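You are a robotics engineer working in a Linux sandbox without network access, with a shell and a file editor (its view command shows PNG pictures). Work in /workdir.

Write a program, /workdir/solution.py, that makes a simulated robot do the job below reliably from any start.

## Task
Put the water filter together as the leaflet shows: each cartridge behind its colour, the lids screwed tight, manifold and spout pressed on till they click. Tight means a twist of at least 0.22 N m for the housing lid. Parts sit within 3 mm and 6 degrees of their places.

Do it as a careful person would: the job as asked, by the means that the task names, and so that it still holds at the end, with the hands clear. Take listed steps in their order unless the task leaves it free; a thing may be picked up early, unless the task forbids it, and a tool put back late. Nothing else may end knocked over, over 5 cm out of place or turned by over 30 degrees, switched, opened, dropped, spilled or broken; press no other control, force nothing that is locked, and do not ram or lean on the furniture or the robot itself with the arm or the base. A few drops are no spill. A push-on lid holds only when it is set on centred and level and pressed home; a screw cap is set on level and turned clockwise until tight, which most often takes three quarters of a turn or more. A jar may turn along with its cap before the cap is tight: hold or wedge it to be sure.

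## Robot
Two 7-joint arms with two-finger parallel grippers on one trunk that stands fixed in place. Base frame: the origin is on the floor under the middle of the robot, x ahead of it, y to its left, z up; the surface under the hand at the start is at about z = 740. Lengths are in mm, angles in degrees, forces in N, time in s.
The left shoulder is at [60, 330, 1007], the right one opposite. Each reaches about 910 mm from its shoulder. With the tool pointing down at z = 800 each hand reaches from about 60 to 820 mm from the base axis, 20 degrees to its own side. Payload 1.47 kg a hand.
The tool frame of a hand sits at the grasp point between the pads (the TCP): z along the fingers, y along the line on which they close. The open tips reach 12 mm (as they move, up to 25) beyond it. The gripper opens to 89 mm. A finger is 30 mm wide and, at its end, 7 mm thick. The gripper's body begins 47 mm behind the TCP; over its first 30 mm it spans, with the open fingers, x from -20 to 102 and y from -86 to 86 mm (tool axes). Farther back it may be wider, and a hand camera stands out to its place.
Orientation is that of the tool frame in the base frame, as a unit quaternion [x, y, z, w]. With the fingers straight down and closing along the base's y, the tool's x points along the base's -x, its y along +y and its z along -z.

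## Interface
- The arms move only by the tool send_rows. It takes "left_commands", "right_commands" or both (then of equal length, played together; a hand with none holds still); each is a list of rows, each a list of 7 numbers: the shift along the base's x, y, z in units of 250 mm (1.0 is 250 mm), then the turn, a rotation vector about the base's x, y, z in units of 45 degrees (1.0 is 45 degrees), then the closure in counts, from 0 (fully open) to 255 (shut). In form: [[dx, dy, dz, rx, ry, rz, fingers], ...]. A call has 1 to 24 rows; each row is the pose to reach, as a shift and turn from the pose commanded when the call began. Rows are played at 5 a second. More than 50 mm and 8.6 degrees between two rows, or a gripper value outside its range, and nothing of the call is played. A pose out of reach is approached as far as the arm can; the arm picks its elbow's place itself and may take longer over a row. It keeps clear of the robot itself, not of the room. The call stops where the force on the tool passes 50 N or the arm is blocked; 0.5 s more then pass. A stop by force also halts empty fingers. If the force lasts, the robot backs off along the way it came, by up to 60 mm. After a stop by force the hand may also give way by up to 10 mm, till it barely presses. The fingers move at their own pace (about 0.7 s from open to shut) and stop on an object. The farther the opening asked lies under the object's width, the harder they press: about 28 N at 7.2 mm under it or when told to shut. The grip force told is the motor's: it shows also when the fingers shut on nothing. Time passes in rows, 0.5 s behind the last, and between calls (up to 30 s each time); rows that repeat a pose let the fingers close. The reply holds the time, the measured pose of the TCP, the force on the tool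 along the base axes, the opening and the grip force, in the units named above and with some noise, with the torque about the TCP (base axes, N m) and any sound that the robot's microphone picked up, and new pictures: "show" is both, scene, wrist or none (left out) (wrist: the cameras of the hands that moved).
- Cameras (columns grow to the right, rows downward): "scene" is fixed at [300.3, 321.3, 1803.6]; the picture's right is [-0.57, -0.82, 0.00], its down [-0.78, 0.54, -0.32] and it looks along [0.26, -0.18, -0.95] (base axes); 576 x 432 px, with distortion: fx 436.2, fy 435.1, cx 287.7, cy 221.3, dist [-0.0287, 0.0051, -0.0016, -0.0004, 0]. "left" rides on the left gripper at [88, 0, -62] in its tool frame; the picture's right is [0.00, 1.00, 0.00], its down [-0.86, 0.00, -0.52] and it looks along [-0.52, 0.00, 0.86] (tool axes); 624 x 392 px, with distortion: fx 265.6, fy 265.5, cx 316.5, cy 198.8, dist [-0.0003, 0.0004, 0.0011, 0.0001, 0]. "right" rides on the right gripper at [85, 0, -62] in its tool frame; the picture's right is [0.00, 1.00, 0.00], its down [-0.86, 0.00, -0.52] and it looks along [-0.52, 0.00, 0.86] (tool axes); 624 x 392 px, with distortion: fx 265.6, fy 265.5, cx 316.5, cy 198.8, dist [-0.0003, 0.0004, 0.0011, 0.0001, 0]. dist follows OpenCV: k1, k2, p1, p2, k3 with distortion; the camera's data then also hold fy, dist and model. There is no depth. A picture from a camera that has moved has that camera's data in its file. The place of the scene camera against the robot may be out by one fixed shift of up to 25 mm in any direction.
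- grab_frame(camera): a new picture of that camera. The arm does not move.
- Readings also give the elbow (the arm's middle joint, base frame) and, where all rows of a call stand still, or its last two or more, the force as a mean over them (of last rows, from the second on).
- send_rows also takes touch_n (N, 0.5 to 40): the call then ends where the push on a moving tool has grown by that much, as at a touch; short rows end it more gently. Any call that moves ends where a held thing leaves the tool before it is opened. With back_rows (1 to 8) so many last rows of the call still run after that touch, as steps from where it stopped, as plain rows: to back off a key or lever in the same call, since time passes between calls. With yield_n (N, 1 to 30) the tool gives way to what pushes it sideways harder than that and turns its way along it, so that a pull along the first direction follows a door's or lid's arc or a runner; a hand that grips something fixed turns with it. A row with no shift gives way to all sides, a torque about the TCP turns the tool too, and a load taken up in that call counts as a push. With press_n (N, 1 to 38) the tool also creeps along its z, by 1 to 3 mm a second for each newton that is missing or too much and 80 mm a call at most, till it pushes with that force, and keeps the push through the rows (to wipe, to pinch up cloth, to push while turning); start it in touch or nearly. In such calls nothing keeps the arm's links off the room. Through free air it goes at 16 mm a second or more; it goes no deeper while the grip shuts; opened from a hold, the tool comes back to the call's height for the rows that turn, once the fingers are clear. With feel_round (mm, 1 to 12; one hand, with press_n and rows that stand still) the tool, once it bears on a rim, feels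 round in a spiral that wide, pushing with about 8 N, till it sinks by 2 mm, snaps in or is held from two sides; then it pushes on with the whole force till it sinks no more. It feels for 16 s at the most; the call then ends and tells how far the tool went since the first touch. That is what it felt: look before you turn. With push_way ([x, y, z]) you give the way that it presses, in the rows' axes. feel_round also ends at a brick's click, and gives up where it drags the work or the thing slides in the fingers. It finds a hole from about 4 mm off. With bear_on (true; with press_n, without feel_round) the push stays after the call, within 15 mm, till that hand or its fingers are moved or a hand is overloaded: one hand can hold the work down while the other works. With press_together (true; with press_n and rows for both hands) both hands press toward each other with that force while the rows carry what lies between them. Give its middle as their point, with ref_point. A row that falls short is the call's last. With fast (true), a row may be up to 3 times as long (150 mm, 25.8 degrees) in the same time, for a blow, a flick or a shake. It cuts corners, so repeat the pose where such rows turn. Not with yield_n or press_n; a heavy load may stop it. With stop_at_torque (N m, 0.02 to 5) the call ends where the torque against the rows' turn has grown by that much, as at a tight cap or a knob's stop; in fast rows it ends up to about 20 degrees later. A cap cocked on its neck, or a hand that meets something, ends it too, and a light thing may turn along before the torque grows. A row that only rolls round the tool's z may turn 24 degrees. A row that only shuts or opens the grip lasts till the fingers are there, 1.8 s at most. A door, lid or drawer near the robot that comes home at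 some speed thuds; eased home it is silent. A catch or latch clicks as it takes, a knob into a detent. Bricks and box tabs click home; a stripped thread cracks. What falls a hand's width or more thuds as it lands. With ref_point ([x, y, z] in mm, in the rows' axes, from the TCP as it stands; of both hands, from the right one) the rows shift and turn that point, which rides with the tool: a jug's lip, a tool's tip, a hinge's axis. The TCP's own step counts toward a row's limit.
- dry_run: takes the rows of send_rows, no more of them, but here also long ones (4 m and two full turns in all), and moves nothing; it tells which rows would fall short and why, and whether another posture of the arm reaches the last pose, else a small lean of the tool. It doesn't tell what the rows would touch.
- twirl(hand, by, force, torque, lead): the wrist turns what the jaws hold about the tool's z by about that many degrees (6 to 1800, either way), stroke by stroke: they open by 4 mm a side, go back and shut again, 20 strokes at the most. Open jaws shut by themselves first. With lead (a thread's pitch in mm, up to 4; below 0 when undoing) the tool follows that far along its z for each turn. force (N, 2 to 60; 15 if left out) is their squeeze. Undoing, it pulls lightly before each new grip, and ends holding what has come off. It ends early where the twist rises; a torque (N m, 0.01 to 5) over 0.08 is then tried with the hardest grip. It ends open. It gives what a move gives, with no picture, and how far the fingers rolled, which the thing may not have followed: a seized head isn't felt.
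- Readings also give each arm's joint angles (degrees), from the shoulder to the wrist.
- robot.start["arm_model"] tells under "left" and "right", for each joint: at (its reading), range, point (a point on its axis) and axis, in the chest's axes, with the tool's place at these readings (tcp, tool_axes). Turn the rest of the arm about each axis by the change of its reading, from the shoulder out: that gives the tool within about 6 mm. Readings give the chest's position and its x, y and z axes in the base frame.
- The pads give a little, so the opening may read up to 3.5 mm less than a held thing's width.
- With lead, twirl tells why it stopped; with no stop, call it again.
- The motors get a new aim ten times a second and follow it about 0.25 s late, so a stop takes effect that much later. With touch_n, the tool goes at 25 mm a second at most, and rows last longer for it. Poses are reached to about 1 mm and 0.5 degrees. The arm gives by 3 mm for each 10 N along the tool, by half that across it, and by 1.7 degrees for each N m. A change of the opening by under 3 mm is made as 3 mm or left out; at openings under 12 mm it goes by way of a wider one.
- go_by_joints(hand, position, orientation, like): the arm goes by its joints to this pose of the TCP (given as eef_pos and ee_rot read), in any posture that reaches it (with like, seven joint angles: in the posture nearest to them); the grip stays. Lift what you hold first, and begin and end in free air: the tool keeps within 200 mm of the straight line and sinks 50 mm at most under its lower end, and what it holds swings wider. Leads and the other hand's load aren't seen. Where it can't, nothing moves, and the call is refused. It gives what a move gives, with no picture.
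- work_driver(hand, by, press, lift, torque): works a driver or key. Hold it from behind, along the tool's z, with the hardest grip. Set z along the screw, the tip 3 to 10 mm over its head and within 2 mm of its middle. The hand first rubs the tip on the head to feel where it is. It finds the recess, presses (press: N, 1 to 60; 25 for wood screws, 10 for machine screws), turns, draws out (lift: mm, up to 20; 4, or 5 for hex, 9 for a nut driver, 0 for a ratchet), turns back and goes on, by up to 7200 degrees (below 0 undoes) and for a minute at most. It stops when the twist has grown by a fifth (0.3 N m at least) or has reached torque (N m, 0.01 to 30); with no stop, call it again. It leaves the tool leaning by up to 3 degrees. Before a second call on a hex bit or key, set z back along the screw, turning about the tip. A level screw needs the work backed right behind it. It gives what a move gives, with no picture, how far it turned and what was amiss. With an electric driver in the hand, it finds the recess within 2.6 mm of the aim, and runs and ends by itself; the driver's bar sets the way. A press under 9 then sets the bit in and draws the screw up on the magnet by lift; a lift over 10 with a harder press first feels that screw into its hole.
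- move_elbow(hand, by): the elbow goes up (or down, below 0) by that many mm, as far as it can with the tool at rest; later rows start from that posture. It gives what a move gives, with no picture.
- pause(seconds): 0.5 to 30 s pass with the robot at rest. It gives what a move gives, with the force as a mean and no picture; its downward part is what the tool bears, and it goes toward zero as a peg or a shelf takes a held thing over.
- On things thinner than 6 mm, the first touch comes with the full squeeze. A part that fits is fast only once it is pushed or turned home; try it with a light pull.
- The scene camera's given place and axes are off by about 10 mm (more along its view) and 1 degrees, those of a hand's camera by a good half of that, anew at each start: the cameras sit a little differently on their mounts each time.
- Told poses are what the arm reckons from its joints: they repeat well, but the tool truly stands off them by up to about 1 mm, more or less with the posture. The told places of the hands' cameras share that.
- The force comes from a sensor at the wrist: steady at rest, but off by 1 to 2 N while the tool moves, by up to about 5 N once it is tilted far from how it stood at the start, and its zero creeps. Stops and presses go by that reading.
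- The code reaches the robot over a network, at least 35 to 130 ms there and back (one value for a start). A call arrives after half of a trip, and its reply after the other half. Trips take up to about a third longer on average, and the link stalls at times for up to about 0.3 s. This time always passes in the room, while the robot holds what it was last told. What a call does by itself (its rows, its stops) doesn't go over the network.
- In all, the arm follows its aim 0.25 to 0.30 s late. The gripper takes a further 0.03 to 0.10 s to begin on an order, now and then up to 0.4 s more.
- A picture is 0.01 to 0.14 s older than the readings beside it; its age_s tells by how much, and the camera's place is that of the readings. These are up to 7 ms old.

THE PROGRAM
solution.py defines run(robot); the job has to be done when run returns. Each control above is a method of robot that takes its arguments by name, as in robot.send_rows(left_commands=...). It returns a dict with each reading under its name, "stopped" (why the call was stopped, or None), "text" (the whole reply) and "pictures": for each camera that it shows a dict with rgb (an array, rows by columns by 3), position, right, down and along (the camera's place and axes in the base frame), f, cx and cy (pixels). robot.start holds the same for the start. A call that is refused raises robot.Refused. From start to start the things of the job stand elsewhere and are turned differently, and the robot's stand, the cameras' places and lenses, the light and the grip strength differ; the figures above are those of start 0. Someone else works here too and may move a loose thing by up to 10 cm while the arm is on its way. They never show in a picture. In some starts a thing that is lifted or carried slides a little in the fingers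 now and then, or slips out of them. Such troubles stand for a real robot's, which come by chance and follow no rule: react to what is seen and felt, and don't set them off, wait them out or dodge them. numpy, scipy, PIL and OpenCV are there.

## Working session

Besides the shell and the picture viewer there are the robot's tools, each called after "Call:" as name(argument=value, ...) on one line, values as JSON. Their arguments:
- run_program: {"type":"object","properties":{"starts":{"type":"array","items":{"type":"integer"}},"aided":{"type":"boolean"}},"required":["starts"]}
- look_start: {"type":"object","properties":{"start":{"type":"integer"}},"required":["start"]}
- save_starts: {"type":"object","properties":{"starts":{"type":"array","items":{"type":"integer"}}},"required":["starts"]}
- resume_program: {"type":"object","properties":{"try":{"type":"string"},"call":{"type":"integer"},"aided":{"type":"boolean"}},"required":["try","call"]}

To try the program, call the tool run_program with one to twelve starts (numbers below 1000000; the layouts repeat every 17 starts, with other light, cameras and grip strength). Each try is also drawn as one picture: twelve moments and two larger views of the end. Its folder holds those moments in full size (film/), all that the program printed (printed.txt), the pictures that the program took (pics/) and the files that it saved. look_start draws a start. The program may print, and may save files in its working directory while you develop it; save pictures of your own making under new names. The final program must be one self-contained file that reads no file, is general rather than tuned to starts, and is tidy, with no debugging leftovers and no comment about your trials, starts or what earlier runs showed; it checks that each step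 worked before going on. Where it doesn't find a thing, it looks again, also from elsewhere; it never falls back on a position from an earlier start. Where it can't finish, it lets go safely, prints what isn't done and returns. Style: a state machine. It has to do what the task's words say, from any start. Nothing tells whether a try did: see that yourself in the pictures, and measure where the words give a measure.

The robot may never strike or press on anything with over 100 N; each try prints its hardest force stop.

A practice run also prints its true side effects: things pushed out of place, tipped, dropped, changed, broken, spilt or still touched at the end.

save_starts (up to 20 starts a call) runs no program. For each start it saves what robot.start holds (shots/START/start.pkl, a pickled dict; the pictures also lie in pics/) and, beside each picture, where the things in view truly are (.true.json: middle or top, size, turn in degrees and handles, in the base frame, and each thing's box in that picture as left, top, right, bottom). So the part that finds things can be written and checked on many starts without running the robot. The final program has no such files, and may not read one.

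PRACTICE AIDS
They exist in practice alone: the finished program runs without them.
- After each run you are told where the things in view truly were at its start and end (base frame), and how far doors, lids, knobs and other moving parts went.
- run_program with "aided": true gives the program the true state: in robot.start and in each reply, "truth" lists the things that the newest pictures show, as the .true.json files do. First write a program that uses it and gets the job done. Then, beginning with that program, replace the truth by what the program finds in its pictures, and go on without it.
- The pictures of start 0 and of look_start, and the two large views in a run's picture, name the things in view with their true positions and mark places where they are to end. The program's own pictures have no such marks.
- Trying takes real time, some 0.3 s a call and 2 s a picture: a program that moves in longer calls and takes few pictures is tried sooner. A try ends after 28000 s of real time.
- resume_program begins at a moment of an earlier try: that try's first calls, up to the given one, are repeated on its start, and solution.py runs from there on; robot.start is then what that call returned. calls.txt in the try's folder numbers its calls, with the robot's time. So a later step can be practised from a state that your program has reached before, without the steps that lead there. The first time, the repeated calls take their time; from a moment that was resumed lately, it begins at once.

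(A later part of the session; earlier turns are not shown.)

```bash
cd /workdir && cat src/a_motion.py src/b_vision.py
```

```text
"""Puts the water filter together: cartridges, sealing rings, lids, manifold, spout.

Lengths are in mm, angles in degrees, forces in N. Every part's own frame has its origin in the
middle of its foot and z along its axis.
"""
import collections
import contextlib
import functools
import itertools
import math

import cv2
import numpy as np
from scipy.optimize import least_squares
from scipy.spatial.transform import Rotation

TABLE = 740.0
X, Y, Z = np.eye(3)


class Trouble(Exception):
    """A step did not work."""


# ---------------------------------------------------------------------------------------------
# Geometry
# ---------------------------------------------------------------------------------------------

def norm(v):
    return float(np.linalg.norm(v))


def unit(v):
    return np.asarray(v, float) / max(norm(v), 1e-9)


def turn(vector):
    """Rotation matrix of a rotation vector in degrees."""
    return cv2.Rodrigues(np.radians(np.asarray(vector, float)))[0]


def turn_vector(matrix):
    return Rotation.from_matrix(matrix).as_rotvec(degrees=True)


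def swing(a, b):
    """Rotation vector of the shortest turn from direction a to direction b."""
    axis = np.cross(a, b)
    return unit(axis) * math.degrees(math.atan2(norm(axis), np.dot(a, b)))


def bearing(v):
    return math.degrees(math.atan2(v[1], v[0]))


def heading(angle):
    return np.array([math.cos(math.radians(angle)), math.sin(math.radians(angle)), 0.0])


def wrap(angle):
    return (angle + 180) % 360 - 180


class Pose:
    """A rigid placement; `a @ b` chains two of them, `a @ points` carries points."""

    def __init__(self, p=(0, 0, 0), R=np.eye(3)):
        self.p, self.R = np.array(p, float), R

    def __matmul__(self, other):
        if isinstance(other, Pose):
            return Pose(self @ other.p, self.R @ other.R)
        return np.asarray(other, float) @ self.R.T + self.p

    def __add__(self, shift):
        return Pose(self.p + shift, self.R)

    def inverse(self):
        return Pose(-self.p @ self.R, self.R.T)

    def nudged(self, step):
        """Shifted by step[:3] and turned about its origin by step[3:], in the outer axes."""
        return Pose(self.p + step[:3], turn(step[3:]) @ self.R)

    def at_height(self, z):
        return Pose([self.p[0], self.p[1], z], self.R)

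    @property
    def tilt(self):
        return norm(swing(Z, self.R[:, 2]))


DOWN = np.diag([-1.0, 1.0, -1.0])


def attitude(yaw, lean=(0, 0, 0)):
    """The tool pointing down, turned by yaw and then leaned by a level rotation vector."""
    return turn(lean) @ turn(Z * yaw) @ DOWN


def yaw_and_lean(R):
    lean = swing(Z, -R[:, 2])
    return bearing(turn(-lean) @ -R[:, 0]), lean


# ---------------------------------------------------------------------------------------------
# The robot
# ---------------------------------------------------------------------------------------------

FULLY_OPEN = 88.7
CAMERA = Pose([87, 0, -62], turn(Y * -31.15) @ turn(Z * 90))
TWISTS = (28, 322)
LOOKOUT_HEIGHT = 1070.0


def tip_length(opening):
    """How far the finger tips stand beyond the TCP."""
    return float(np.interp(opening, [0, 5.4, 18.7, 33.3, 47.3, 61.2, 74.8, 88.7],
                           [23.7, 24.3, 24.4, 24.1, 22.7, 20.3, 16.8, 11.6]))


class Arm:
    """One arm with its gripper and its camera.

    Its twist is the tool's yaw as the wrist feels it: counted from the line that leads away from
    the shoulder, in the sense in which the last joint has room.
    """

    def __init__(self, robot, name, readings):
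        self.robot, self.name, self.readings = robot, name, readings
        self.side = 1 if name == 'left' else -1
        self.shoulder = np.array([60.0, 330.0 * self.side, 1007.0])
        self.home = Pose([520, self.shoulder[1], LOOKOUT_HEIGHT], attitude(60 * self.side))
        self.width = FULLY_OPEN
        self.camera = CAMERA
        self.white = np.full(3, 160, np.float32)
        self.clicked = False

    def read(self, what):
        return self.readings[f'{self.name}_{what}']

    @property
    def pose(self):
        return Pose(self.read('eef_pos'), Rotation.from_quat(self.read('ee_rot')).as_matrix())

    @property
    def opening(self):
        return self.read('opening')

    @property
    def force(self):
        return np.array(self.read('ft_force'), float)

    def azimuth(self, point):
        return bearing(point - self.shoulder)

    def yaw_for(self, twist, point):
        return self.azimuth(point) + self.side * twist

    def twist(self, pose):
        return self.side * (yaw_and_lean(pose.R)[0] - self.azimuth(pose.p)) % 360

    def spare_reach(self, pose):
        """How much farther the wrist could stretch than this pose asks."""
        axis = pose.R[:, 2]
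        flange = pose.p - 247 * axis - self.shoulder
        wrist = flange - 76 * unit(flange - axis * np.dot(flange, axis))
        return 648 - norm(wrist)

    def within_reach(self, pose):
        """The pose, drawn toward the shoulder as far as need be."""
        inward = -heading(self.azimuth(pose.p))
        for _ in range(80):
            if self.spare_reach(pose) >= 0:
                break
            pose = pose + inward * 5
        return pose

    def command(self, control, **options):
        try:
            reply = getattr(self.robot, control)(**options)
        except self.robot.Refused as refusal:
            raise Trouble(f'the robot refused a move ({refusal})') from refusal
        self.readings.update(reply)
        self.clicked |= any(sound in str(reply.get('heard')) for sound in ('snap', 'click'))
        return reply

    def send(self, steps, **options):
        """Plays (shift, turn vector) steps, all counted from the pose last commanded."""
        count = int(np.clip(round((FULLY_OPEN - self.width) / 0.347), 0, 255))
        rows = [[float(x) for x in (*np.divide(shift, 250), *np.divide(angle, 45))] + [count]
                for shift, angle in steps]
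        return self.command('send_rows', **{f'{self.name}_commands': rows}, **options)

    def stay(self, rows=1, **options):
        return self.send([(np.zeros(3), np.zeros(3))] * rows, **options)

    def set_width(self, width):
        self.width = width
        self.stay(2)

    def way_to(self, goal, stride):
        """Poses in a straight line from here to a goal, with the wrist rolling the way it has room."""
        start = self.pose
        (yaw, lean), (_, last_lean) = yaw_and_lean(start.R), yaw_and_lean(goal.R)
        twist = self.twist(start)
        twist += 360 * round((self.read('joint angles')[6] + 165 - twist) / 360)
        last_twist = (self.twist(goal) + 10) % 360 - 10
        roll = self.side * (last_twist - twist) + self.azimuth(goal.p) - self.azimuth(start.p)
        count = math.ceil(max(norm(goal.p - start.p) / stride,
                              math.hypot(roll, norm(last_lean - lean)) / 7.5, 1))
        return [Pose(start.p + (goal.p - start.p) * share,
                     attitude(yaw + roll * share, lean + (last_lean - lean) * share))
                for share in np.arange(count + 1) / count]

    def follow(self, way, **options):
        """Moves through poses, the first being the present one; tells whether it got through."""
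        for first in range(0, len(way) - 1, 22):
            start, *leg = way[first:first + 23]
            steps = [(pose.p - start.p, turn_vector(pose.R @ start.R.T)) for pose in leg]
            if self.send(steps, **options)['stopped'] or norm(self.pose.p - leg[-1].p) > 25:
                return False
        return True

    def go(self, goal, stride=40.0, **options):
        return self.follow(self.way_to(goal, stride), **options)

    @property
    def wound(self):
        """Whether the elbow has crept round the arm, which would run the shoulder into its stop."""
        return abs(self.read('joint angles')[2]) > 30

    def unwind(self):
        """Goes home by the joints, in the usual posture."""
        with contextlib.suppress(Trouble):
            self.command('go_by_joints', hand=self.name, position=self.home.p.tolist(),
                         orientation=Rotation.from_matrix(self.home.R).as_quat().tolist(),
                         like=[0, 0, 0, 100, 0, 80, self.twist(self.home) - 165])

    def settle(self, goal, point=np.zeros(3)):
        """Moves to a pose until a point that rides with the tool is closely in its place."""
        for _ in range(4):
            self.go(goal)
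            if norm(self.pose @ point - goal @ point) < 0.4:
                break

    def lower(self, goal, force, stride=2.0):
        """Feels its way to a pose; gives the distance that was left when it met something."""
        for _ in range(3):
            before = self.pose.p
            if self.go(goal, stride, touch_n=force) or norm(self.pose.p - before) < 0.7:
                break
        return norm(goal.p - self.pose.p)

    def press(self):
        """Pushes down until something clicks, steering against side forces; then eases off."""
        start, rest = self.pose.p, self.force
        inward = -heading(self.azimuth(start))
        pushed = np.zeros(3)
        for _ in range(24):
            force = self.force - rest
            if self.clicked or norm(force) > 44 or start[2] - self.pose.p[2] > 12:
                break
            step = force * [0.4, 0.4, 0] + 0.43 * inward - 3 * Z
            pushed += step
            if self.send([(step, np.zeros(3))] * 2)['stopped']:
                return
        self.send([(self.pose.p - start - pushed, np.zeros(3))] * 2)
from src.a_motion import *  # dev


def box_corners(low, high):
    return np.array(list(itertools.product(*zip(low, high))), float)


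def gripper_pieces(opening):
    """The gripper and the wrist as convex pieces in the tool frame: fingers and their links first."""
    half, tip = opening / 2, tip_length(opening)
    elbow = np.interp(opening, [0, 44, 88], [50, 71, 87]), -np.interp(opening, [0, 44, 88], [40, 48, 70])
    pieces = []
    for side in (1, -1):
        flip = np.array([1, side, 1])
        pieces.append(flip * box_corners([-15, half, tip - 10], [15, half + 7, tip]))
        pieces.append(flip * box_corners([-15, half, tip - 42], [15, half + 14, tip - 10]))
        pieces.append(flip * np.array([(x, *corner) for x in (-12, 12) for corner in
                                       ((half + 15, tip - 40), elbow, (50, elbow[1] - 25), (half - 2, -47),
                                        (half, tip - 40))]))
    pieces.append(box_corners([-30, -54, -160], [32, 54, -47]))
    pieces.append(box_corners([74, -14, -100], [112, 14, -62]))
    pieces.append(box_corners([-58, -18, -120], [-30, 18, -80]))
    pieces.append(box_corners([-50, -50, -330], [50, 50, -160]))
    return pieces


# ---------------------------------------------------------------------------------------------
# Pictures
# ---------------------------------------------------------------------------------------------

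def ramp(x, low, high):
    return np.clip((x - low) / (high - low), 0, 1)


class View:
    """A hand camera's picture, with the tool's pose when it was taken."""

    def __init__(self, picture, arm):
        self.arm = arm
        axes = np.array([picture['right'], picture['down'], picture['along']], float).T
        self.tool = Pose(arm.pose.p, Rotation.from_matrix(axes @ CAMERA.R.T).as_matrix())
        self.rgb = cv2.GaussianBlur(np.asarray(picture['rgb'], np.float32), (0, 0), 0.6)
        self.focus = np.array([picture['f'], picture.get('fy', picture['f'])], float)
        self.middle = np.array([picture['cx'], picture['cy']], float)
        self.distortion = np.array(picture.get('dist', np.zeros(5)), float)
        self.clear = np.zeros(self.rgb.shape[:2], np.float32)       # 1 where the room is in sight
        self.clear[3:-3, 3:-3] = 1
        for piece in gripper_pieces(arm.opening)[:6]:
            self.hide(arm.camera.inverse() @ piece)

    @property
    def camera(self):
        return self.tool @ self.arm.camera

    def pixels(self, points):
        """Where points given in the camera's frame show in the picture."""
        depth = np.maximum(points[..., 2], 1.0)
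        x, y = np.clip(points[..., 0] / depth, -3, 3), np.clip(points[..., 1] / depth, -3, 3)
        k1, k2, p1, p2, _ = self.distortion
        r2 = x * x + y * y
        scale = 1 + r2 * (k1 + k2 * r2)
        return np.stack([x * scale + 2 * p1 * x * y + p2 * (r2 + 2 * x * x),
                         y * scale + 2 * p2 * x * y + p1 * (r2 + 2 * y * y)], -1) * self.focus + self.middle

    def project(self, points):
        return self.pixels(self.camera.inverse() @ points)

    def sample(self, image, pixels):
        flat = pixels.reshape(-1, 2).astype(np.float32)
        padded = np.resize(flat, (-(-len(flat) // 512), 512, 2))
        values = cv2.remap(image, padded, None, cv2.INTER_LINEAR)
        return values.reshape(-1, *image.shape[2:])[:len(flat)].reshape(pixels.shape[:-1] + image.shape[2:])

    def maps(self):
        """How far each pixel is of each colour, from 0 to 1."""
        rgb = cv2.GaussianBlur(self.rgb, (0, 0), 0.5) / self.arm.white + 0.02
        light = rgb[..., 1]
        r, b = np.log(rgb[..., 0] / light), np.log(rgb[..., 2] / light)
        tint = np.hypot(r + 0.02, b - 0.03)
        red = ramp(r + b, 0.2, 0.55) * ramp(rgb[..., 0], 0.1, 0.2)
        grey = np.log(light)
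        return {'red': cv2.dilate(red, np.ones((3, 3))),
                'redness': (self.rgb / self.arm.white) @ np.float32([150, -250, 100]),
                'tealness': (self.rgb / self.arm.white) @ np.float32([-150, 150, 0]),
                'orange': ramp(-b, 0.25, 0.4) * ramp(r, 0.15, 0.25),
                'blue': ramp(b, 0.12, 0.25) * ramp(-r, 0.15, 0.3),
                'bluish': cv2.dilate(ramp(b, 0.06, 0.12) * ramp(b - r, 0.15, 0.3), np.ones((3, 3))),
                'teal': ramp(-r - np.abs(b), 0.06, 0.14),
                'white': ramp(-tint, -0.14, -0.09) * ramp(light, 0.36, 0.5),
                'black': ramp(-tint, -0.25, -0.15) * ramp(-light, -0.7, -0.58),
                'slate': cv2.dilate(cv2.blur(ramp(b - r, 0.02, 0.07) * ramp(-tint, -0.16, -0.11), (3, 3)),
                                    np.ones((5, 5))),
                'hole': ramp(cv2.dilate(grey, np.ones((9, 9))) - grey, 0.25, 0.6),
                'metal': cv2.dilate(ramp(cv2.morphologyEx(grey, cv2.MORPH_GRADIENT, np.ones((5, 5))), 0.15, 0.35)
                                    * ramp(r, -0.12, -0.04) * ramp(-np.abs(b), -0.25, -0.15), np.ones((5, 5))),
                'vivid': (self.rgb / self.arm.white) @ np.float32([[80, 300, 0], [80, -300, -300], [80, 0, 300]]),
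                'rgb': self.rgb}

    def hide(self, corners):
        """Rules out what lies behind a convex thing, given in the camera's frame."""
        hull = cv2.convexHull(self.pixels(corners).astype(np.int32))
        cv2.fillConvexPoly(self.clear, hull, 0)
        cv2.polylines(self.clear, [hull], True, 0, 5)


def look(arm):
    """A picture, taken after a still row so that the arm is at rest."""
    return View(arm.stay(show='wrist')['pictures'][arm.name], arm)


def level_grid(middle, radius, step):
    """Points on a level square; rows run along y and columns along x."""
    span = np.arange(-radius, radius + step / 2, step)
    return middle + span[None, :, None] * X + span[:, None, None] * Y


# ---------------------------------------------------------------------------------------------
# Fitting outlines to edges
# ---------------------------------------------------------------------------------------------
# An outline is an array with one row for each point: its place, and the way the edge runs there.

def circle(middle, radius, count=32, facing=0.0, spread=180.0):
    angles = np.radians(facing + spread * (2 * (np.arange(count) + 0.5) / count - 1))
    c, s = np.cos(angles), np.sin(angles)
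    return np.c_[np.add(middle, radius * np.c_[c, s, 0 * c]), -s, c, 0 * c]


def line(a, b, count=8):
    return np.c_[np.linspace(a, b, count), np.tile(unit(np.subtract(b, a)), (count, 1))]


def flanks(foot, radius, height, eye, count=8):
    """The two lines along which an upright cylinder is seen to end."""
    way = eye - foot
    half = math.degrees(math.acos(min(radius / max(norm(way[:2]), 1e-6), 1.0)))
    ends = [foot + radius * heading(bearing(way) + sign * half) for sign in (1, -1)]
    return np.vstack([line(end, end + Z * height, count) for end in ends])


def cylinder(radius, height, eye):
    """The border of an upright cylinder against what lies behind it."""
    ends = [circle(Z * z, radius, 12, bearing(eye) + 180 * beyond, 65)
            for z, beyond in ((0, eye[2] < 0), (height, eye[2] > height))]
    return np.vstack([*ends, flanks(Z * 5, radius, height - 10, eye, round(height / 7))])


def find_edges(view, place, outline, reach, signal):
    """The strongest edge within `reach` pixels of each outline point.

    A signal of one channel counts only where it is higher to the left of the outline.
    """
    points = outline[:, :3]
    at = view.pixels(place @ points)
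    along = view.pixels(place @ (points + 0.1 * outline[:, 3:])) - at
    along /= np.maximum(np.linalg.norm(along, axis=1, keepdims=True), 1e-9)
    across = along[:, ::-1] * [-1, 1]
    offsets = np.arange(-reach - 1, reach + 1.01, 0.5)
    spots = at[:, None] + offsets[:, None] * across[:, None]
    profile = sum(view.sample(view.maps[signal], spots + k * along[:, None]) for k in (-1, 0, 1)) / 3
    profile = profile.reshape(len(at), len(offsets), -1)
    fall = profile[:, :-2] - profile[:, 2:]
    slope = fall[..., 0] if fall.shape[2] == 1 else np.linalg.norm(fall, axis=2)
    before, here, after = slope[:, :-2], slope[:, 1:-1], slope[:, 2:]
    offsets = offsets[2:-2]
    worth = here * ((here >= before) & (here > after)) * np.exp(-0.7 * (offsets / reach) ** 2)
    rows, best = np.arange(len(at)), worth.argmax(1)
    before, here, after = before[rows, best], here[rows, best], after[rows, best]
    offset = offsets[best] + 0.25 * (after - before) / np.maximum(2 * here - before - after, 1e-6)
    seen = view.sample(view.clear, at) > 0.5
    found = seen & (worth[rows, best] > 2.5)
    return points[found], (at + offset[:, None] * across)[found], across[found], seen.sum()


def fit(placing, spread, outline, views, reaches=(5, 3, 2, 1.5), signal='rgb'):
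    """Adjusts some unknowns until an outline lies on the pictures' edges.

    placing(x, view) is the thing's pose in that view's camera, spread the doubt of each unknown
    and outline(eye) the thing's edges as seen from a point in its own frame. Gives the unknowns
    and the share of the outline that lies on an edge.
    """
    spread = np.array(spread, float)
    free = np.eye(len(spread))[spread > 0] * spread
    y = np.zeros(len(free))

    def misses(y):
        return np.concatenate([((view.pixels(placing(y @ free, view) @ points) - at) * across).sum(1)
                               for view, (points, at, across, _) in zip(views, edges)])

    for reach in reaches:
        places = [placing(y @ free, view) for view in views]
        edges = [find_edges(view, place, outline(place.inverse().p), reach, signal)
                 for view, place in zip(views, places)]
        scale = 0.25 * reach
        for _ in range(5):
            miss = misses(y)
            slopes = np.array([misses(y + 1e-3 * e) - miss for e in np.eye(len(y))]) / 1e-3
            weighted = slopes / (1 + (miss / scale) ** 2)
            y = y - np.linalg.solve(weighted @ slopes.T + np.eye(len(y)), weighted @ miss + y)
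    seen = sum(edge[3] for edge in edges)
    return y @ free, np.sum(np.abs(misses(y)) < 0.7) / max(seen, 30)


def refine(pose, spread, outline, views, **options):
    """Fits the pose of a thing at rest."""
    step, quality = fit(lambda x, view: view.camera.inverse() @ pose.nudged(x), spread, outline, views, **options)
    return pose.nudged(step), quality
```

```bash
cd /workdir && cat src/c_base.py src/e_plan.py
```

```text
from src.b_vision import *  # dev


# ---------------------------------------------------------------------------------------------
# The base: x runs toward the riser, y away from the labels
# ---------------------------------------------------------------------------------------------

SLOTS = (-105.0, -20.0, 65.0)
AXIS_Y, RISER_X = 7.0, 125.0
LABEL_Y, LABEL_Z = -33.15, 30.4
NECK_TOP, FLANGE_TOP = 112.0, 96.0


def label_outline(eye=None):
    """The black and the orange bar."""
    parts = []
    for x in SLOTS[1:]:
        for sign in (1, -1):
            y = LABEL_Y + 4.78 * sign
            parts.append(line([x - 30, y, LABEL_Z], [x + 30, y, LABEL_Z], 10))
            parts.append(circle([x + 30.65 * sign, LABEL_Y, LABEL_Z], 4.78, 5, 90 - 90 * sign, 25))
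    return np.vstack(parts)


def bare_base_outline(eye):
    parts = [label_outline()]
    for x in SLOTS:
        middle = np.array([x, AXIS_Y, NECK_TOP])
        parts += [circle(middle, 19.55, 28), circle(middle, 23.45, 14, bearing(middle - eye), 70)]
    return np.vstack(parts)


def spot_base(view, around, radius):
    """Rough poses of the base: wherever a black and an orange bar lie in line on something pale."""
    step = 1.5
    grid = level_grid(np.array([around[0], around[1], TABLE + LABEL_Z]), radius, step)
    plan = view.sample(view.rgb, view.project(grid))
    blue = plan[..., 2]
    ground = cv2.morphologyEx(blue, cv2.MORPH_CLOSE, cv2.getStructuringElement(cv2.MORPH_ELLIPSE, (13, 13)))
    marks = cv2.morphologyEx((blue < 0.62 * ground).astype(np.uint8), cv2.MORPH_OPEN, np.ones((3, 3)))
    count, labels, stats, _ = cv2.connectedComponentsWithStats(marks)
    bars = []
    for k in range(1, count):
        if 350 < stats[k, cv2.CC_STAT_AREA] * step ** 2 < 1200:
            points = grid[labels == k]
            spreads, axes = np.linalg.eigh(np.cov(points.T))
            if 16 < math.sqrt(spreads[2]) < 25 and spreads[1] < 20:
                colour = plan[labels == k].mean(0)
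                bars.append((points.mean(0), axes[:, 2], colour[0] / colour[2]))
    poses = []
    for (black, a, dull), (orange, b, bright) in itertools.permutations(bars, 2):
        way = unit(orange - black)
        if 74 < norm(orange - black) < 96 and min(abs(way @ a), abs(way @ b)) > 0.98 and bright > 1.6 * dull:
            labels = Pose((black + orange) / 2, turn(Z * bearing(way)))
            poses.append(labels @ Pose([-np.mean(SLOTS[1:]), -LABEL_Y, -LABEL_Z]))
    return poses


def calibrate(arm, views, base):
    """Finds how the hand's camera really sits, and the base, from several views of the base."""
    edges = []
    for view in views:
        for rough in spot_base(view, base.p, 220)[:1]:
            pose, quality = refine(rough, (6, 6, 15, 0, 0, 2), label_outline, [view])
            if quality > 0.6:
                points = label_outline()[:, :3]
                edges.append((view, points, view.project(pose @ points)))
    if len(edges) < 3:
        raise Trouble('the base is not seen well enough')
    spread = np.array([20, 20, 0, 0, 0, 3, 10, 10, 10, 0.7, 0.7, 0.7])
    camera = arm.camera

    def placing(x, view):
        return (view.tool @ camera.nudged(x[6:])).inverse() @ base.nudged(x[:6])

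    def misses(y):
        return np.concatenate([(view.pixels(placing(y * spread, view) @ points) - at).ravel() / 5
                               for view, points, at in edges] + [y])

    x = least_squares(misses, np.zeros(12), loss='soft_l1').x * spread
    base, camera = base.nudged(x[:6]), camera.nudged(x[6:])
    x, quality = fit(placing, spread / 2, bare_base_outline, views, (3, 2, 1.5, 1.5))
    base, arm.camera = base.nudged(x[:6]), camera.nudged(x[6:])
    plate = base @ [(x, y, LABEL_Z) for x in range(-55, 100, 5) for y in (-25, -52)]
    arm.white = np.median(np.vstack([view.sample(view.rgb, view.project(plate)) for view in views]), 0)
    for view in views:
        del view.maps
    return base, quality
from src.d_parts import *  # dev


# ---------------------------------------------------------------------------------------------
# Keeping clear
# ---------------------------------------------------------------------------------------------
# An obstacle is an upright block with rounded corners: x, y, yaw, half length, half width, radius, top.

def block(pose, x, y, half_length, half_width, top, radius=0.0):
    return [*(pose @ [x, y, 0])[:2], bearing(pose.R[:, 0]), half_length, half_width, radius, top]


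def tray_blocks(tray, rails):
    blocks = [block(tray, 0, 0, 133, 133, TRAY_FLOOR)]
    for side in (133, -133):
        blocks += [block(tray, side, 0, 2, 135, TRAY_RIM), block(tray, 0, side, 135, 2, TRAY_RIM)]
    if rails:
        blocks += [block(tray, 0, y, 114, 2.5, TRAY_FLOOR + 8) for y in (-35, -75)]
    return blocks


def base_blocks(base):
    return ([block(base, 0, -2, 146, 56, TABLE + 34), block(base, RISER_X, AXIS_Y, 0, 0, TABLE + 157, 7)]
            + [block(base, x, AXIS_Y, 0, 0, TABLE + NECK_TOP, 30) for x in SLOTS])


def leaflet_blocks(leaflet):
    return [block(leaflet, 0, 96 + 0.36 * (top - 30), 222, 100, TABLE + top) for top in range(30, 271, 30)]


def part_blocks(part, pose):
    return [[x, y, 0, 0, 0, radius, z + 1.15 * radius]
            for (x, y, z), radius in zip(pose @ part.bulk[:, :3], part.bulk[:, 3])]


def room(blocks, points):
    """How far the points stay beside all blocks that reach up to them."""
    points = points[points[:, 2] < max(block[6] for block in blocks)]
    if not len(points):
        return 50.0
    if points[:, 2].min() < TABLE - 0.3:
        return 0.0
    high = np.array(blocks)[:, 6] > points[:, 2:] + 0.3
    return float(np.where(high, side_gaps(blocks, points), 50.0).min())


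@functools.lru_cache
def gripper_points(opening):
    """Points all over the gripper, in the tool frame."""
    points = []
    for k, piece in enumerate(gripper_pieces(opening)):
        for a, b in itertools.combinations(piece, 2):
            points.append(np.linspace(a, b, 2 + int(norm(a - b) / (4 if k in (0, 3) else 12 if k < 9 else 30))))
    return np.unique(np.vstack(points).round(1), axis=0)


def in_range(arm, tool):
    return arm.spare_reach(tool) >= 0 and TWISTS[0] - 0.5 <= arm.twist(tool) <= TWISTS[1]
```

```bash
cd /workdir && sed -n 1,330p src/d_parts.py
```

```text
from src.c_base import *  # dev


# ---------------------------------------------------------------------------------------------
# The loose things
# ---------------------------------------------------------------------------------------------

TRAY_FLOOR, TRAY_RIM = TABLE + 6, TABLE + 16
MOST_LEAN = 56


def spots(*outlines):
    return np.vstack(outlines)[:, :3]


def resting(tip, height, axis=Y):
    """A way to rest: tipped about a level axis, with the origin at a height."""
    return Pose(Z * height, turn(axis * tip))


def end_for_end(length):
    return Pose(), Pose(Z * length, turn(X * 180))


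def side_gaps(blocks, points):
    """The level distance of each point from each block."""
    x, y, yaw, half_length, half_width, radius, _ = np.transpose(blocks)
    dx, dy = points[:, :1] - x, points[:, 1:2] - y
    c, s = np.cos(np.radians(yaw)), np.sin(np.radians(yaw))
    return np.hypot(np.maximum(np.abs(dx * c + dy * s) - half_length, 0),
                    np.maximum(np.abs(dy * c - dx * s) - half_width, 0)) - radius


def ground(blocks, points, margin=0.0):
    """The height of whatever lies under each point."""
    return np.where(side_gaps(blocks, points) <= margin, np.array(blocks)[:, 6], TABLE).max(1)


def agreement(views, colour, points, least_views=0.6):
    """For each row of points, how far those of them that are in sight, in enough views, show a colour."""
    if colour.startswith('not '):
        return 1 - agreement(views, colour[4:], points)
    sight, shown = 0, 0
    for view in views:
        at = view.project(points)
        clear = view.sample(view.clear, at)
        sight, shown = sight + clear.sum(1), shown + (clear * view.sample(view.maps[colour], at)).sum(1)
    return shown / np.maximum(sight, least_views * points.shape[1])


def right_way_up(pose, views, colour, height, mirrored, least_rise):
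    """Whether a colour shows at a height on a thing's axis rather than at the like point of its other end."""
    votes = 0
    for view, (z, way) in itertools.product(views, ((height, 1), (mirrored, -1))):
        at = view.project(pose @ [Z * z])
        if way * unit(pose.inverse() @ view.camera.p - Z * z)[2] > least_rise and view.sample(view.clear, at)[0] > 0.5:
            votes += way * (view.sample(view.maps[colour], at)[0] - 0.4)
    return votes >= 0


class Thing:
    """What a thing looks like.

    rests: the ways in which it may lie. probes: the colours that points of it show, the first
    point being its anchor. spread: how far a fit may move it from where a search put it.
    twins: the poses, in its own frame, in which its outline is much the same. apart: sightings
    that are closer together than this are of the same thing. least_views: in how many pictures,
    on average, the points of a probe have to be in sight to count in full.
    """
    grid_step, yaw_step = 3.0, 30
    signal = 'vivid'
    spread = (4, 4, 4, 0, 0, 0)
    reaches = (5, 3, 2, 1.5)
    good_fit, least_views = 0.5, 0.6
    most_guesses, most_alike = 8, 12
    centre, apart = np.zeros(3), 30
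    twins = (Pose(),)

    def is_same(self, a, b):
        return norm(a @ self.centre - b @ self.centre) < self.apart

    def differ(self, a, b):
        return norm((a.p - b.p)[:2]) > 15

    def search(self, views, area):
        """Poses in an area at which the colours fit this thing, the likeliest first."""
        grid = area(self.grid_step)
        (key, anchor), *probes = self.probes
        hits = []
        for rest in self.rests if len(grid) else ():
            rest = rest + (rest @ anchor[0]) * [-1, -1, 0]
            first = agreement(views, key, grid[:, None] + rest @ anchor, self.least_views)
            for yaw in range(0, 360, self.yaw_step):
                pose = Pose(R=turn(Z * yaw)) @ rest
                places, score = grid[first > 0.45], first[first > 0.45] ** 0.3
                for colour, points in probes:
                    if len(places):
                        score = score * agreement(views, colour, places[:, None] + pose @ points, self.least_views)
                        places, score = places[score > 0.35], score[score > 0.35]
                hits += [(score[k], pose + places[k]) for k in np.argsort(-score)[:100]]
        best, crowd = [], collections.Counter()
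        for _, pose in sorted(hits, key=lambda hit: -hit[0]):
            cell = tuple((pose @ self.centre)[:2] // 60)
            if crowd[cell] < self.most_alike and all(self.differ(pose, other) for other in best):
                best.append(pose)
                crowd[cell] += 1
            if len(best) == self.most_guesses:
                break
        return best

    def refine(self, pose, views, spread=None):
        return refine(pose, spread or self.spread, self.outline, views, reaches=self.reaches, signal=self.signal)

    def is_genuine(self, pose, views):
        return all(agreement(views, colour, (pose @ points)[None], self.least_views)[0] > 0.5
                   for colour, points in self.probes)

    def locate(self, views, guesses, allowed=lambda pose: True, good_fit=0.0):
        """The guesses that are borne out, fitted, the best first."""
        fits = sorted((self.refine(pose, views) for pose in guesses), key=lambda fitted: -fitted[1])
        found, good_fit = [], max(good_fit, self.good_fit)
        for pose in [pose @ twin for pose, quality in fits if quality > good_fit for twin in self.twins]:
            if allowed(pose) and not any(self.is_same(pose, old) for old in found) and self.is_genuine(pose, views):
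                found.append(pose)
        return found


class Tray(Thing):
    rests = (resting(0, TABLE),)
    grid_step, yaw_step = 7.0, 4
    signal = 'tealness'
    spread = (5, 5, 0, 0, 0, 2)
    good_fit = 0.4

    def __init__(self):
        def square(half):
            edge = spots(line([-105, half, 10], [105, half, 10], 6))
            return np.vstack([edge @ turn(Z * angle) for angle in range(0, 360, 90)])
        self.probes = (('teal', [(-40, -40, 6)]), ('teal', square(124)), ('not teal', square(147)),
                       *(('not teal', side) for side in np.split(square(175), 4)))

    def outline(self, eye):
        parts = []
        for angle in range(0, 360, 90):
            out, along = heading(angle), heading(angle + 90)
            middle = out * 133.5 if eye @ out > 135 else out * 135.2 + Z * 15.5
            parts.append(line(middle - 120 * along, middle + 120 * along, 16))
        return np.vstack(parts)


class Leaflet(Thing):
    """Its origin is on the line of its foot, from where it leans back along y."""
    rests = (resting(0, TABLE),)
    yaw_step = 1
    spread = (4, 4, 0, 0, 0, 1)
    good_fit = 0.35
    foot = line(-170 * X, 170 * X, 40)
    probes = (('white', [(0, 2, 6)]), ('white', foot[:, :3] + (0, 2, 6)), ('not white', foot[:, :3] - 8 * Y))

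    def outline(self, eye):
        return self.foot

    @staticmethod
    def centred(pose, views):
        """Slides a pose along the foot till the white of the paper stops at both its ends."""
        shifts = np.arange(-120, 121, 2)[:, None, None] * X
        score = 0
        for view, side, gap in itertools.product(views, (1, -1), (3, 7, 11)):
            end = spots(line([210 * side, 4, 10], [210 * side, 29, 80])) + shifts
            inner, outer = (view.project(pose @ (end + way * gap * side * X)) for way in (-1, 1))
            step = view.sample(view.maps['white'], inner) - view.sample(view.maps['white'], outer)
            score += (step * view.sample(view.clear, inner) * view.sample(view.clear, outer)).sum(1)
        return pose @ Pose(shifts[score.argmax(), 0])


class Fallen(Thing):
    """How a part looks when it lies on its side or leans on something."""
    grid_step, yaw_step = 5.0, 12
    spread = (5, 5, 5, 6, 6, 6)
    reaches = (10, 6, 4, 2, 1.5)
    most_guesses = 150

    def __init__(self, part, attitudes, probes, **traits):
        self.outline, self.signal, self.probes = part.fallen_outline, part.signal, probes
        self.centre, self.is_same = part.centre, part.is_same
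        vars(self).update(traits)
        self.rests = [Pose(Z * (TABLE + rise - (part.skin @ R.T)[:, 2].min()), R)
                      for R in attitudes for rise in (0, 10, 30)]

    def differ(self, a, b):
        return np.abs(a.p - b.p).max() > 12 or a.R[:, 2] @ b.R[:, 2] < 0.92


class Part(Thing):
    """A part of the filter: how it is gripped and where it belongs.

    bulk: balls (x, y, z, radius) that fill it. round: whether any turn about its axis will do.
    looks: how many close pictures it takes to place it. most_tilt: beyond this it counts as fallen.
    perched_fit: how well it has to fit to be believed on top of the housings.
    Gripping. width: its width in the fingers, which come at it opened to `gape`, at one of the
    `spins` and `leans`, with `clearance` from its neighbours, and reach down to `tips_at`. waists:
    the heights at which it is gripped when it lies. lift: how far it is raised straight up.
    Carrying. slack: how it may shift in the fingers. lowest_grip: a hold below this height won't
    do to set it on. topples: the tilt from which it falls over when it is put down.
    Placing. lookout: from where, off its place, that place is measured. seat: its height above the
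    table when it is set on, to within `drop`, which it comes to from `entry`. home: its height
    when it is fast. mark: a probe that shows there.
    """
    spins = range(0, 360, 15)
    leans = (0, 8, -8, 16, -16, 24, -24, 32, -32)
    round, looks, most_tilt, perched_fit = True, 1, 5, 0.72
    waists, topples, lowest_grip = (), 30, -math.inf
    drop, clearance = 2.1, 1.5
    lookout = (0, 0, 0)
    slack = (1.5, 1, 1, 0, 0, 0)

    def skin(self):
        """Points all over it."""
        ways = np.vstack([np.eye(3), -np.eye(3), box_corners([-1] * 3, [1] * 3) / math.sqrt(3)])
        return (self.bulk[:, None, :3] + self.bulk[:, None, 3:] * ways).reshape(-1, 3)

    @property
    def centre(self):
        return self.bulk[:, :3].mean(0)

    @property
    def height(self):
        return self.skin[:, 2].max()

    def aspect(self, pose):
        """What it looks like in a pose."""
        return self.fallen if pose.tilt > self.most_tilt else self

    def fallen_aspects(self):
        return [self.fallen]

    def grips(self, pose, arm, blocks):
        """Tool poses that grip it, each with a cost."""
        return self.side_grips(pose, blocks) if pose.tilt > 40 else self.top_grips(pose)

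    def side_grips(self, pose, blocks):
        """Grips across the waist of a part that lies, leaning as far toward its top as need be to stand it up."""
        axis = pose.R[:, 2]
        for waist, lean, side in itertools.product(self.waists, range(-MOST_LEAN, MOST_LEAN + 1, 8), (1, -1)):
            cost = 0.5 * abs(lean) + abs(waist - self.waists[0])
            waist = pose @ (Z * waist)
            across = side * unit(np.cross(Z, axis))
            up = turn(across * lean) @ Z
            tool = Pose(waist + up * (tip_length(self.width) - 8), np.c_[np.cross(up, across), across, -up])
            yield from self.off_the_ground(tool, cost + 0.6 * norm(swing(up, axis)), blocks, waist[2] - 5)

    def off_the_ground(self, tool, cost, blocks, limit):
        """A grip raised till the finger tips are free, provided that they still reach below a limit."""
        tips = tool @ np.vstack(gripper_pieces(self.gape)[0:4:3])
        rise = max(0, np.max(ground(blocks, tips, 2) + 1.5 - tips[:, 2]))
        if tips[:, 2].min() + rise < limit:
            yield tool + Z * rise, cost + rise

    def top_grips(self, pose):
        pad = tip_length(self.width) - 8
        for spin, lean in itertools.product(self.spins, self.leans):
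            R = turn(Z * spin) @ turn(Y * lean) @ DOWN
            angle = math.radians(abs(lean))
            middle = Z * (self.tips_at + 8 * math.cos(angle) + 15 * math.sin(angle))
            yield pose @ Pose(middle - pad * R[:, 2], R), abs(lean)

    def handles(self, pose, way):
        """Points on which to set a finger tip to draw it along a way."""
        tops = pose @ self.bulk[:, :3] + self.bulk[:, 3:] * unit(Z - 0.5 * way)
        return tops[::1 + len(tops) // 5]

    def is_gripped(self, opening):
        return abs(opening - self.width) < 3.5

    def centred(self, held):
        """Where it is in the tool once the fingers have drawn it between them."""
        return Pose(held.p * [1, 0, 1], turn(swing(held.R[:, 2], unit(held.R[:, 2] * [1, 0, 1]))) @ held.R)

    def landings(self, home):
        """Poses in which it may be found once it has been set on."""
        return [home, home + Z * (self.seat - self.home)]

    def held_outline(self, eye):
        return self.outline(eye)

    def seated_outline(self, eye):
        return self.outline(eye)

    def fallen_outline(self, eye):
        return self.outline(eye)


class Cartridge(Part):
    rests = (resting(0, TABLE + 3),)
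    bulk = np.array([(0, 0, z, 18.5) for z in (18.5, 40, 60, 81.5)])
    good_fit, apart = 0.7, 45
    width, gape, tips_at, lift = 36.4, 50, 70, 120
    waists, topples, lowest_grip = (84, 55, 30, 12), 12, 75
    entry, seat, home, drop = NECK_TOP, 45.0, 30.0, 10

    def __init__(self, colour):
        self.name, self.colour = f'{colour} cartridge', colour
        self.probes = (('hole', [(0, 0, 100)]), ('white', spots(circle(Z * 100, 12, 8))), (colour, self.side(0)))
        self.mark = self.probes[0]
        self.fallen = Fallen(self, [turn(Y * tip) for tip in range(20, 131, 10)],
                             ((colour, [(-18, 0, 50)]), (colour, self.side(180)),
                              ('not ' + colour, [(0, y, z) for y in (-30, 30) for z in (20, 50, 80)]),
                              ('white', [(-18, 0, 4), (-18, 0, 96)])),
                             is_genuine=self.is_genuine, good_fit=0.62, twins=end_for_end(100))

    @staticmethod
    def side(facing):
        return spots(*(circle(Z * z, 18, 3, facing, 45) for z in (30, 52, 75)))

    def is_genuine(self, pose, views):
        """Tells the colours apart by the body beside its own cap, and the top from the foot by its hole."""
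        shades = []
        for view in views:
            facing = bearing(pose.inverse() @ view.camera.p)
            cap, body = (view.project(pose @ points) for points in
                         (spots(circle(Z * 96, 18, 5, facing, 40)), self.side(facing)))
            if view.sample(view.clear, cap).min() > 0.5 and view.sample(view.clear, body).mean() > 0.6:
                shades.append(np.median(view.sample(view.rgb, body), 0) / np.median(view.sample(view.rgb, cap), 0))
        if not shades or not right_way_up(pose, views, 'hole', 100, 0, 0.18):
            return False
        red, green, blue = np.median(shades, 0)
        return self.colour == ('orange' if red > 1.5 * blue else 'white' if green > 0.73 else 'black')

    def seated_outline(self, eye):
```

```bash
cd /workdir && sed -n 331,620p src/d_parts.py
```

```text
        return np.vstack([circle(Z * 100, 18, 24, bearing(eye) + 180, 105), circle(Z * 100.7, 4.7, 12)])

    def outline(self, eye):
        return np.vstack([self.seated_outline(eye), flanks(Z * 10, 17.85, 75, eye)])

    def held_outline(self, eye):
        facing = bearing(eye)
        return np.vstack([circle(Z * 100.7, 4.7, 12), circle(Z * 100, 18, 10, facing + 180, 50),
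                          circle(Z * 92.2, 18, 10, facing, 50), circle(Z * 8, 17.5, 14, facing, 50),
                          flanks(Z * 12, 17.85, 65, eye, 12)])

    def fallen_outline(self, eye):
        hole = [circle(Z * 100.7, 4.7, 12)] if eye[2] > 130 else []
        seams = [circle(Z * z, 18, 6, bearing(eye), 50) for z in (8, 92.2)]
        return np.vstack([cylinder(17.9, 100, eye), *hole, *seams])


class Ring(Part):
    name = 'sealing ring'
    radius = 26.1
    rests = (resting(0, TABLE + 2.5), resting(0, TRAY_FLOOR + 2.5), resting(-10, TABLE + 13),
             resting(-22, TABLE + 13), resting(-22, TABLE + 18), resting(-32, TABLE + 15))
    wall = spots(circle([0, 0, 0], radius, 24))
    probes = (('red', [(radius, 0, 0)]), ('red', wall[::2]))
    mark = probes[1]
    yaw_step = 15
    section = box_corners([-2.2, -2.2], [2.2, 2.2])
    signal = 'redness'
    spread = (4, 4, 4, 8, 8, 0)
    good_fit, perched_fit = 0.6, 0.5
    bulk = np.c_[wall, np.full(len(wall), 2.5)]
    width, gape, lift, looks, topples = 8.6, 21, 30, 2, 60
    slack = (1, 1, 0.7, 8, 8, 2)
    entry, seat, home = 132.5, 132.5, FLANGE_TOP + 1.5

    def __init__(self):
        self.fallen = Fallen(self, [turn(Y * -tip) for tip in range(0, 91, 15)], self.probes, most_alike=40)

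    def aspect(self, pose):
        return self

    def outline(self, eye, count=32, spread=180.0):
        """Both borders of its wall, whose section is square."""
        wall = circle([0, 0, 0], self.radius, count, bearing(eye), spread)
        points, along = wall[:, :3], wall[:, 3:]
        corners = self.section[:, :1] * points[:, None] / self.radius + self.section[:, 1:] * Z
        right = np.cross(along, eye - points)
        corner = corners[np.arange(count), np.einsum('ijk,ik->ij', corners, right).argmax(1)]
        return np.vstack([np.c_[points + corner, along], np.c_[points - corner, -along]])

    def seated_outline(self, eye):
        return self.outline(eye, 20, 95)

    @staticmethod
    def is_steep(pose):
        """Whether it leans so that only its top can be pinched, as when it is hooked over a cartridge."""
        return (28 if pose.p[2] > TABLE + NECK_TOP else 38) < pose.tilt < 142

    def grips(self, pose, arm, blocks):
        """One finger inside the ring and one outside, since a grip round it only squashes it."""
        normal, half = pose.R[:, 2], self.gape / 2
        inward = heading(arm.azimuth(pose.p) + 180)
        ups = [normal] + [unit(Z + inward * slope) for slope in (0.07, 0.15, 0.3, 0.45, 0.65, 0.9, 1.2)]
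        ups += [unit(normal + Z), Z] if pose.tilt > 5 else []
        sole = list(itertools.product(np.linspace(-15, 15, 7), np.linspace(-half - 7, half + 7, 9), [0]))
        wall = pose @ spots(circle([0, 0, 0], self.radius, 120))
        for spin, up, aside in itertools.product(self.spins, ups, (0, 5, -5, 10, -10)):
            along = pose.R @ heading(spin + 90)
            across = unit(np.cross(up, along))
            twisted = abs(90 - norm(swing(across, normal)))
            pinch = self.is_steep(pose) and abs(along[2]) < 0.25
            if twisted > 22 and not pinch:
                continue
            R = np.c_[np.cross(up, across), across, -up]
            tips = Pose(pose @ ((20 if pinch else 24) * heading(spin)) + aside * R[:, 0] - 4.5 * up, R)
            points = tips @ sole
            tips += up * max(0, np.max(ground(blocks, points, 2) - points[:, 2]) / up[2])
            x, y, _ = np.abs(tips.inverse() @ wall).T
            cover = np.clip(2.2 + (wall - tips.p) @ up, 0, 4.4) / 4.4
            gripped = cover * ((x < 15) & (y < half)) / 23
            trodden = cover[(x < 18.5) & (y > half - 3.2) & (y < half + 10.5)].sum()
            if gripped.sum() > 0.08 and trodden < 0.2:
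                off_middle = abs(np.average((wall - pose.p) @ along, weights=gripped))
                askew = norm(swing(up, Z)) if pinch else twisted + norm(swing(up, normal))
                for half_turn in (0, 180):
                    yield (tips @ Pose(Z * -tip_length(self.gape), turn(Z * half_turn)),
                           40 * (1 - gripped.sum()) + askew + 0.3 * off_middle)

    def handles(self, pose, way):
        return [pose.p + way * step for step in (0, 8, 14)] if pose.tilt < 40 else super().handles(pose, way)

    def is_gripped(self, opening):
        return 2.5 < opening < 12

    def centred(self, held):
        """A pinched ring may come to hang straight down."""
        if abs(held.R[1, 2]) > 0.45:
            return Pose(Z * (tip_length(self.width) + self.radius - 5), turn(X * 90))
        return held + Y * (np.sign(held.p[1]) * 23.5 - held.p[1])

    def landings(self, home):
        hanging = [Pose(home.p + Z * 10, turn(21 * heading(angle))) for angle in range(0, 360, 45)]
        hooked = [Pose(home.p + Z * 21.5 + 0.4 * (tilt - 28) * heading(angle - 90), turn(tilt * heading(angle)))
                  for angle in range(0, 360, 20) for tilt in (35, 43, 51)]
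        return [home, home + Z * 17, *hanging, *hooked]


class Lid(Part):
    name = 'lid'
    rests = (resting(0, TRAY_FLOOR),)
    probes = (('white', [(0, 0, 49)]), ('blue', spots(circle(Z * 38, 21, 10, 0, 110))),
              ('blue', spots(circle(Z * 8, 27, 5, 0, 50))))
    mark = probes[1]
    good_fit, apart = 0.62, 45
    bulk = np.array([(0, 0, 26, 28)])
    width, gape, tips_at, lift = 56.1, 72, 8, 62
    waists, topples = (23,), 47
    entry, seat, home = NECK_TOP, 107.8, 100.0

    def __init__(self):
        shell = spots(circle(Z * 6, 23, 6), circle(Z * 32, 23, 6))
        self.fallen = Fallen(self, [turn(Y * tip) for tip in range(0, 166, 15)],
                             (('blue', [(0, 0, 19)]), ('blue', shell)), most_alike=60, twins=end_for_end(38),
                             is_genuine=lambda pose, views: right_way_up(pose, views, 'white', 48, -10, -0.2))

    def fallen_outline(self, eye):
        if norm(eye[:2]) < 0.4 * eye[2]:
            return self.outline(eye)
        nipple = [flanks(Z * 43, 5, 8, eye, 4)] if eye[2] > 0 else []
        return np.vstack([cylinder(28, 38, eye), *nipple])

    def outline(self, eye):
        facing = bearing(eye)
        return np.vstack([circle([0, 0, 0], 28.1, 14, facing, 60), circle(Z * 38, 27.5, 32),
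                          flanks(Z * 5, 28, 27, eye, 4), flanks(Z * 43, 5, 6, eye, 3),
                          circle(Z * 39.5, 5, 5, facing, 60), circle(Z * 53, 4.3, 5, facing + 180, 60)])


class Manifold(Part):
    """A bar along x with four sockets under it and one on top."""
    name = 'manifold'
    rests = (resting(0, TRAY_FLOOR),)
    probes = (('bluish', [(-14, 0, 28)]), ('bluish', [(-66.5, 0, 28)]), ('bluish', [(38.5, 0, 28)]),
              ('white', [(x, y, 28) for x in (-100, -46, 6, 60, 80) for y in (-6, 0, 6)]),
              ('hole', [(115, 0, 41.5)]))
    mark = probes[3]
    yaw_step = 2
    spread, reaches = (4, 4, 4, 0, 0, 2), Fallen.reaches
    bulk = np.array([(x, 0, 16, 14) for x in range(-115, 116, 23)] + [(115, 0, 31, 11)])
    centre = 21 * Z
    sockets, waists = (-30, 55, -115, 115), (12, -72, 85)
    spins, round, most_tilt = (0, 180), False, 1.5
    width, gape, tips_at, lift = 24.1, 33, 5, 65
    lookout = (-45, -95, 0)
    entry, seat, home = 153.0, 143.0, 141.0
    drop, clearance = 3, -2.5

    def __init__(self):
        def rolled(*rolls):
            return [turn(Y * tip) @ turn(X * roll) for tip in range(-12, 13, 6) for roll in rolls]

        def overturned(rolls, colour, z):
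            between = [(x + gap, 0, z) for x in self.sockets[:2] for gap in (-20, 20)]
            mouths = [(x, 0, z) for x in self.sockets]
            probes = ((colour, mouths[:1]), (colour, mouths[1:3]), (colour, mouths[1::2]), (colour, mouths[2:]),
                      ('not ' + colour, between), ('white', np.outer(self.waists, X) + self.centre))
            return Fallen(self, rolled(*rolls), probes, outline=self.overturned_outline, yaw_step=3, good_fit=0.64)

        self.fallen = Fallen(self, rolled(-20, 0, 20), self.probes, yaw_step=3)
        self.overturned = [overturned((-115, -90, 90, 115), 'slate', 4), overturned((160, 180, 200), 'hole', 0)]

    def is_same(self, a, b):
        """Counted from the whole bar, so that a fit that has slid along it is not taken for a second manifold."""
        return any(norm(point - b @ self.centre) < self.apart for point in a @ (self.bulk[:, :1] * X + self.centre))

    def refine(self, pose, views, spread=None):
        """Fits it level, unless it is clearly tipped, as by one end that rests on a rim."""
        level, tipped = super().refine(pose, views, spread), self.fallen.refine(pose, views, spread)
        slope = abs(90 - norm(swing(Z, tipped[0].R[:, 0])))
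        return tipped if slope > self.most_tilt and tipped[1] > level[1] + 0.05 else level

    def aspect(self, pose):
        return self.overturned[0] if pose.tilt > 40 else super().aspect(pose)

    def fallen_aspects(self):
        return [self.fallen, *self.overturned]

    def bar_grips(self, toward, leans=(0,)):
        """Grips between the sockets, in its own frame, on the face of the bar that looks most nearly a given way."""
        face = max((Z, Y, -Z, -Y), key=lambda face: face @ toward)
        for waist, spin, lean in itertools.product(self.waists, (1, -1), leans):
            R = np.c_[spin * X, np.cross(spin * X, face), -face] @ turn(Y * lean)
            yield Pose(self.centre + waist * X - (tip_length(self.width) - 9) * R[:, 2], R), abs(lean) + abs(waist) / 5

    def side_grips(self, pose, blocks):
        for grip, cost in self.bar_grips(pose.R[2], self.leans):
            middle = pose @ (self.centre + grip.p * X)
            yield from self.off_the_ground(pose @ grip, cost, blocks, middle[2] - 2)

    def is_gripped(self, opening):
        return 10 < opening < 28

    def centred(self, held):
        across = max(held.R.T[1:], key=lambda axis: abs(axis[1]))
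        R = turn(swing(across, np.sign(across[1]) * Y)) @ held.R
        return Pose((held @ self.centre) * [1, 0, 1] - R @ self.centre, R)

    def borders(self, eye):
        """Where the middle of the bar, whose edges are rounded, is seen to end on either side."""
        for along in (X, -X):
            edge = self.centre
            for _ in range(2):
                aside = unit(np.cross(eye - edge, along))
                edge = self.centre + np.sign(aside) * [0, 9.35, 4.9] + 2.5 * aside
            yield edge

    def outline(self, eye):
        parts = [circle([115, 0, 41.5], 6.3, 12)]
        for side, edge in zip((1, -1), self.borders(eye)):
            parts.append(line(edge - 110 * X, edge + 100 * X, 14))
            for x in (-57.8, -5.25, 47.3):
                parts += [line([x - 28, 1.72 * side, 28], [x - 15, 1.72 * side, 28], 3),
                          line([x - 10, 4.7 * side, 28], [x - 4, 1.9 * side, 28], 3),
                          line([x - 11.9, 3 * side, 28], [x - 11.9, 4 * side, 28], 2),
                          line([x - 30, 0.2 * side, 28], [x - 30, 0.6 * side, 28], 2)]
        return np.vstack(parts)

    def overturned_outline(self, eye):
        """The bar's borders between the sockets, and the sockets' mouths."""
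        parts = [line(edge + (x - 16) * X, edge + (x + 16) * X, 5) for edge in self.borders(eye) for x in self.waists]
        for x, z, outward in [(x, 0.7, -1) for x in self.sockets] + [(115, 41.5, 1)]:
            mouth = np.array([x, 0, z])
            openness = outward * unit(eye - mouth)[2]
            if openness > 0.75:
                parts.append(circle(mouth, 5.4, 10))
            elif openness > -0.6:
                parts += [flanks(mouth - 2 * outward * Z, 10.55, -5 * outward, eye, 3),
                          circle(mouth, 10.55, 4, bearing(eye - mouth) + 180 * (openness > 0), 50)]
        return np.vstack(parts)


def spout_tube():
    """The middle line of the spout's tube, which bends toward its own x."""
    def bend(x, z, radius, facing):
        return circle([x, z, 0], radius, 5, facing, 45)[:, [0, 2, 1, 3, 5, 4]]
    return np.vstack([line([0, 0, 54], [0, 0, 70], 5), bend(20, 72, 20, 135),
                      line([23, 0, 92], [53, 0, 92], 7), bend(56, 78, 14, 45),
                      line([70, 0, 76], [70, 0, 69], 3)])


class Spout(Part):
    name = 'spout'
    tube = spout_tube()
    holder = Pose([29, 90, 6], turn(Z * 180))
    probes = (('metal', tube[13:14, :3]), ('metal', tube[9:18:2, :3]))
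    mark = probes[1]
    spread = (2, 2, 0.3, 1, 1, 3)
    good_fit = 0.33
    bulk = np.vstack([np.c_[tube[::2, :3], np.full(len(tube[::2]), 5.5)], [(0, 0, 9, 9), (0, 0, 35, 10)]])
    spins, leans, round, looks = (0,), (0, 8, -8, 16, -16), False, 2
    lookout = (0, 0, 20)
    width, gape, tips_at, lift = 9.9, 32, 46, 42
    waists, topples = (30, 60), 0
    entry, seat, home = 183.0, 170.0, 169.0
    drop = 9

    def __init__(self):
        attitudes = [turn(X * side * tilt) @ turn(Z * roll)
                     for side in (1, -1) for tilt in range(42, 107, 16) for roll in range(-32, 33, 16)]
        around = [(35, 65), (30, 30), (50, 45), (-22, 60), (-24, 25), (-10, 105), (40, 112), (92, 80)]
        self.fallen = Fallen(self, attitudes,
                             (('metal', [(0, 0, 42)]), ('metal', [(0, 0, z) for z in range(8, 80, 14)]),
                              ('metal', self.tube[7::2, :3]), ('not metal', [(x, 0, z) for x, z in around])),
                             least_views=2.4, most_guesses=60)

    def is_gripped(self, opening):
        return 6.5 < opening < 21

    def outline(self, eye):
        aside = np.cross(self.tube[:, 3:], eye - self.tube[:, :3])
        aside = np.c_[4.3 * aside / np.linalg.norm(aside, axis=1, keepdims=True), 0 * aside]
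        return np.vstack([self.tube + aside, self.tube - aside, circle(Z * 45, 8.5, 16)])

    def fallen_outline(self, eye):
        ends = [circle(Z * z, 8.2, 4, bearing(eye), 70) for z in (13, 45)]
        return np.vstack([self.outline(eye)[:-16], *ends, flanks(Z * 16, 8.2, 26, eye, 8),
                          flanks(Z * 2, 5, 8, eye, 3), circle(Z * 0, 5, 3, bearing(eye), 50)])
```

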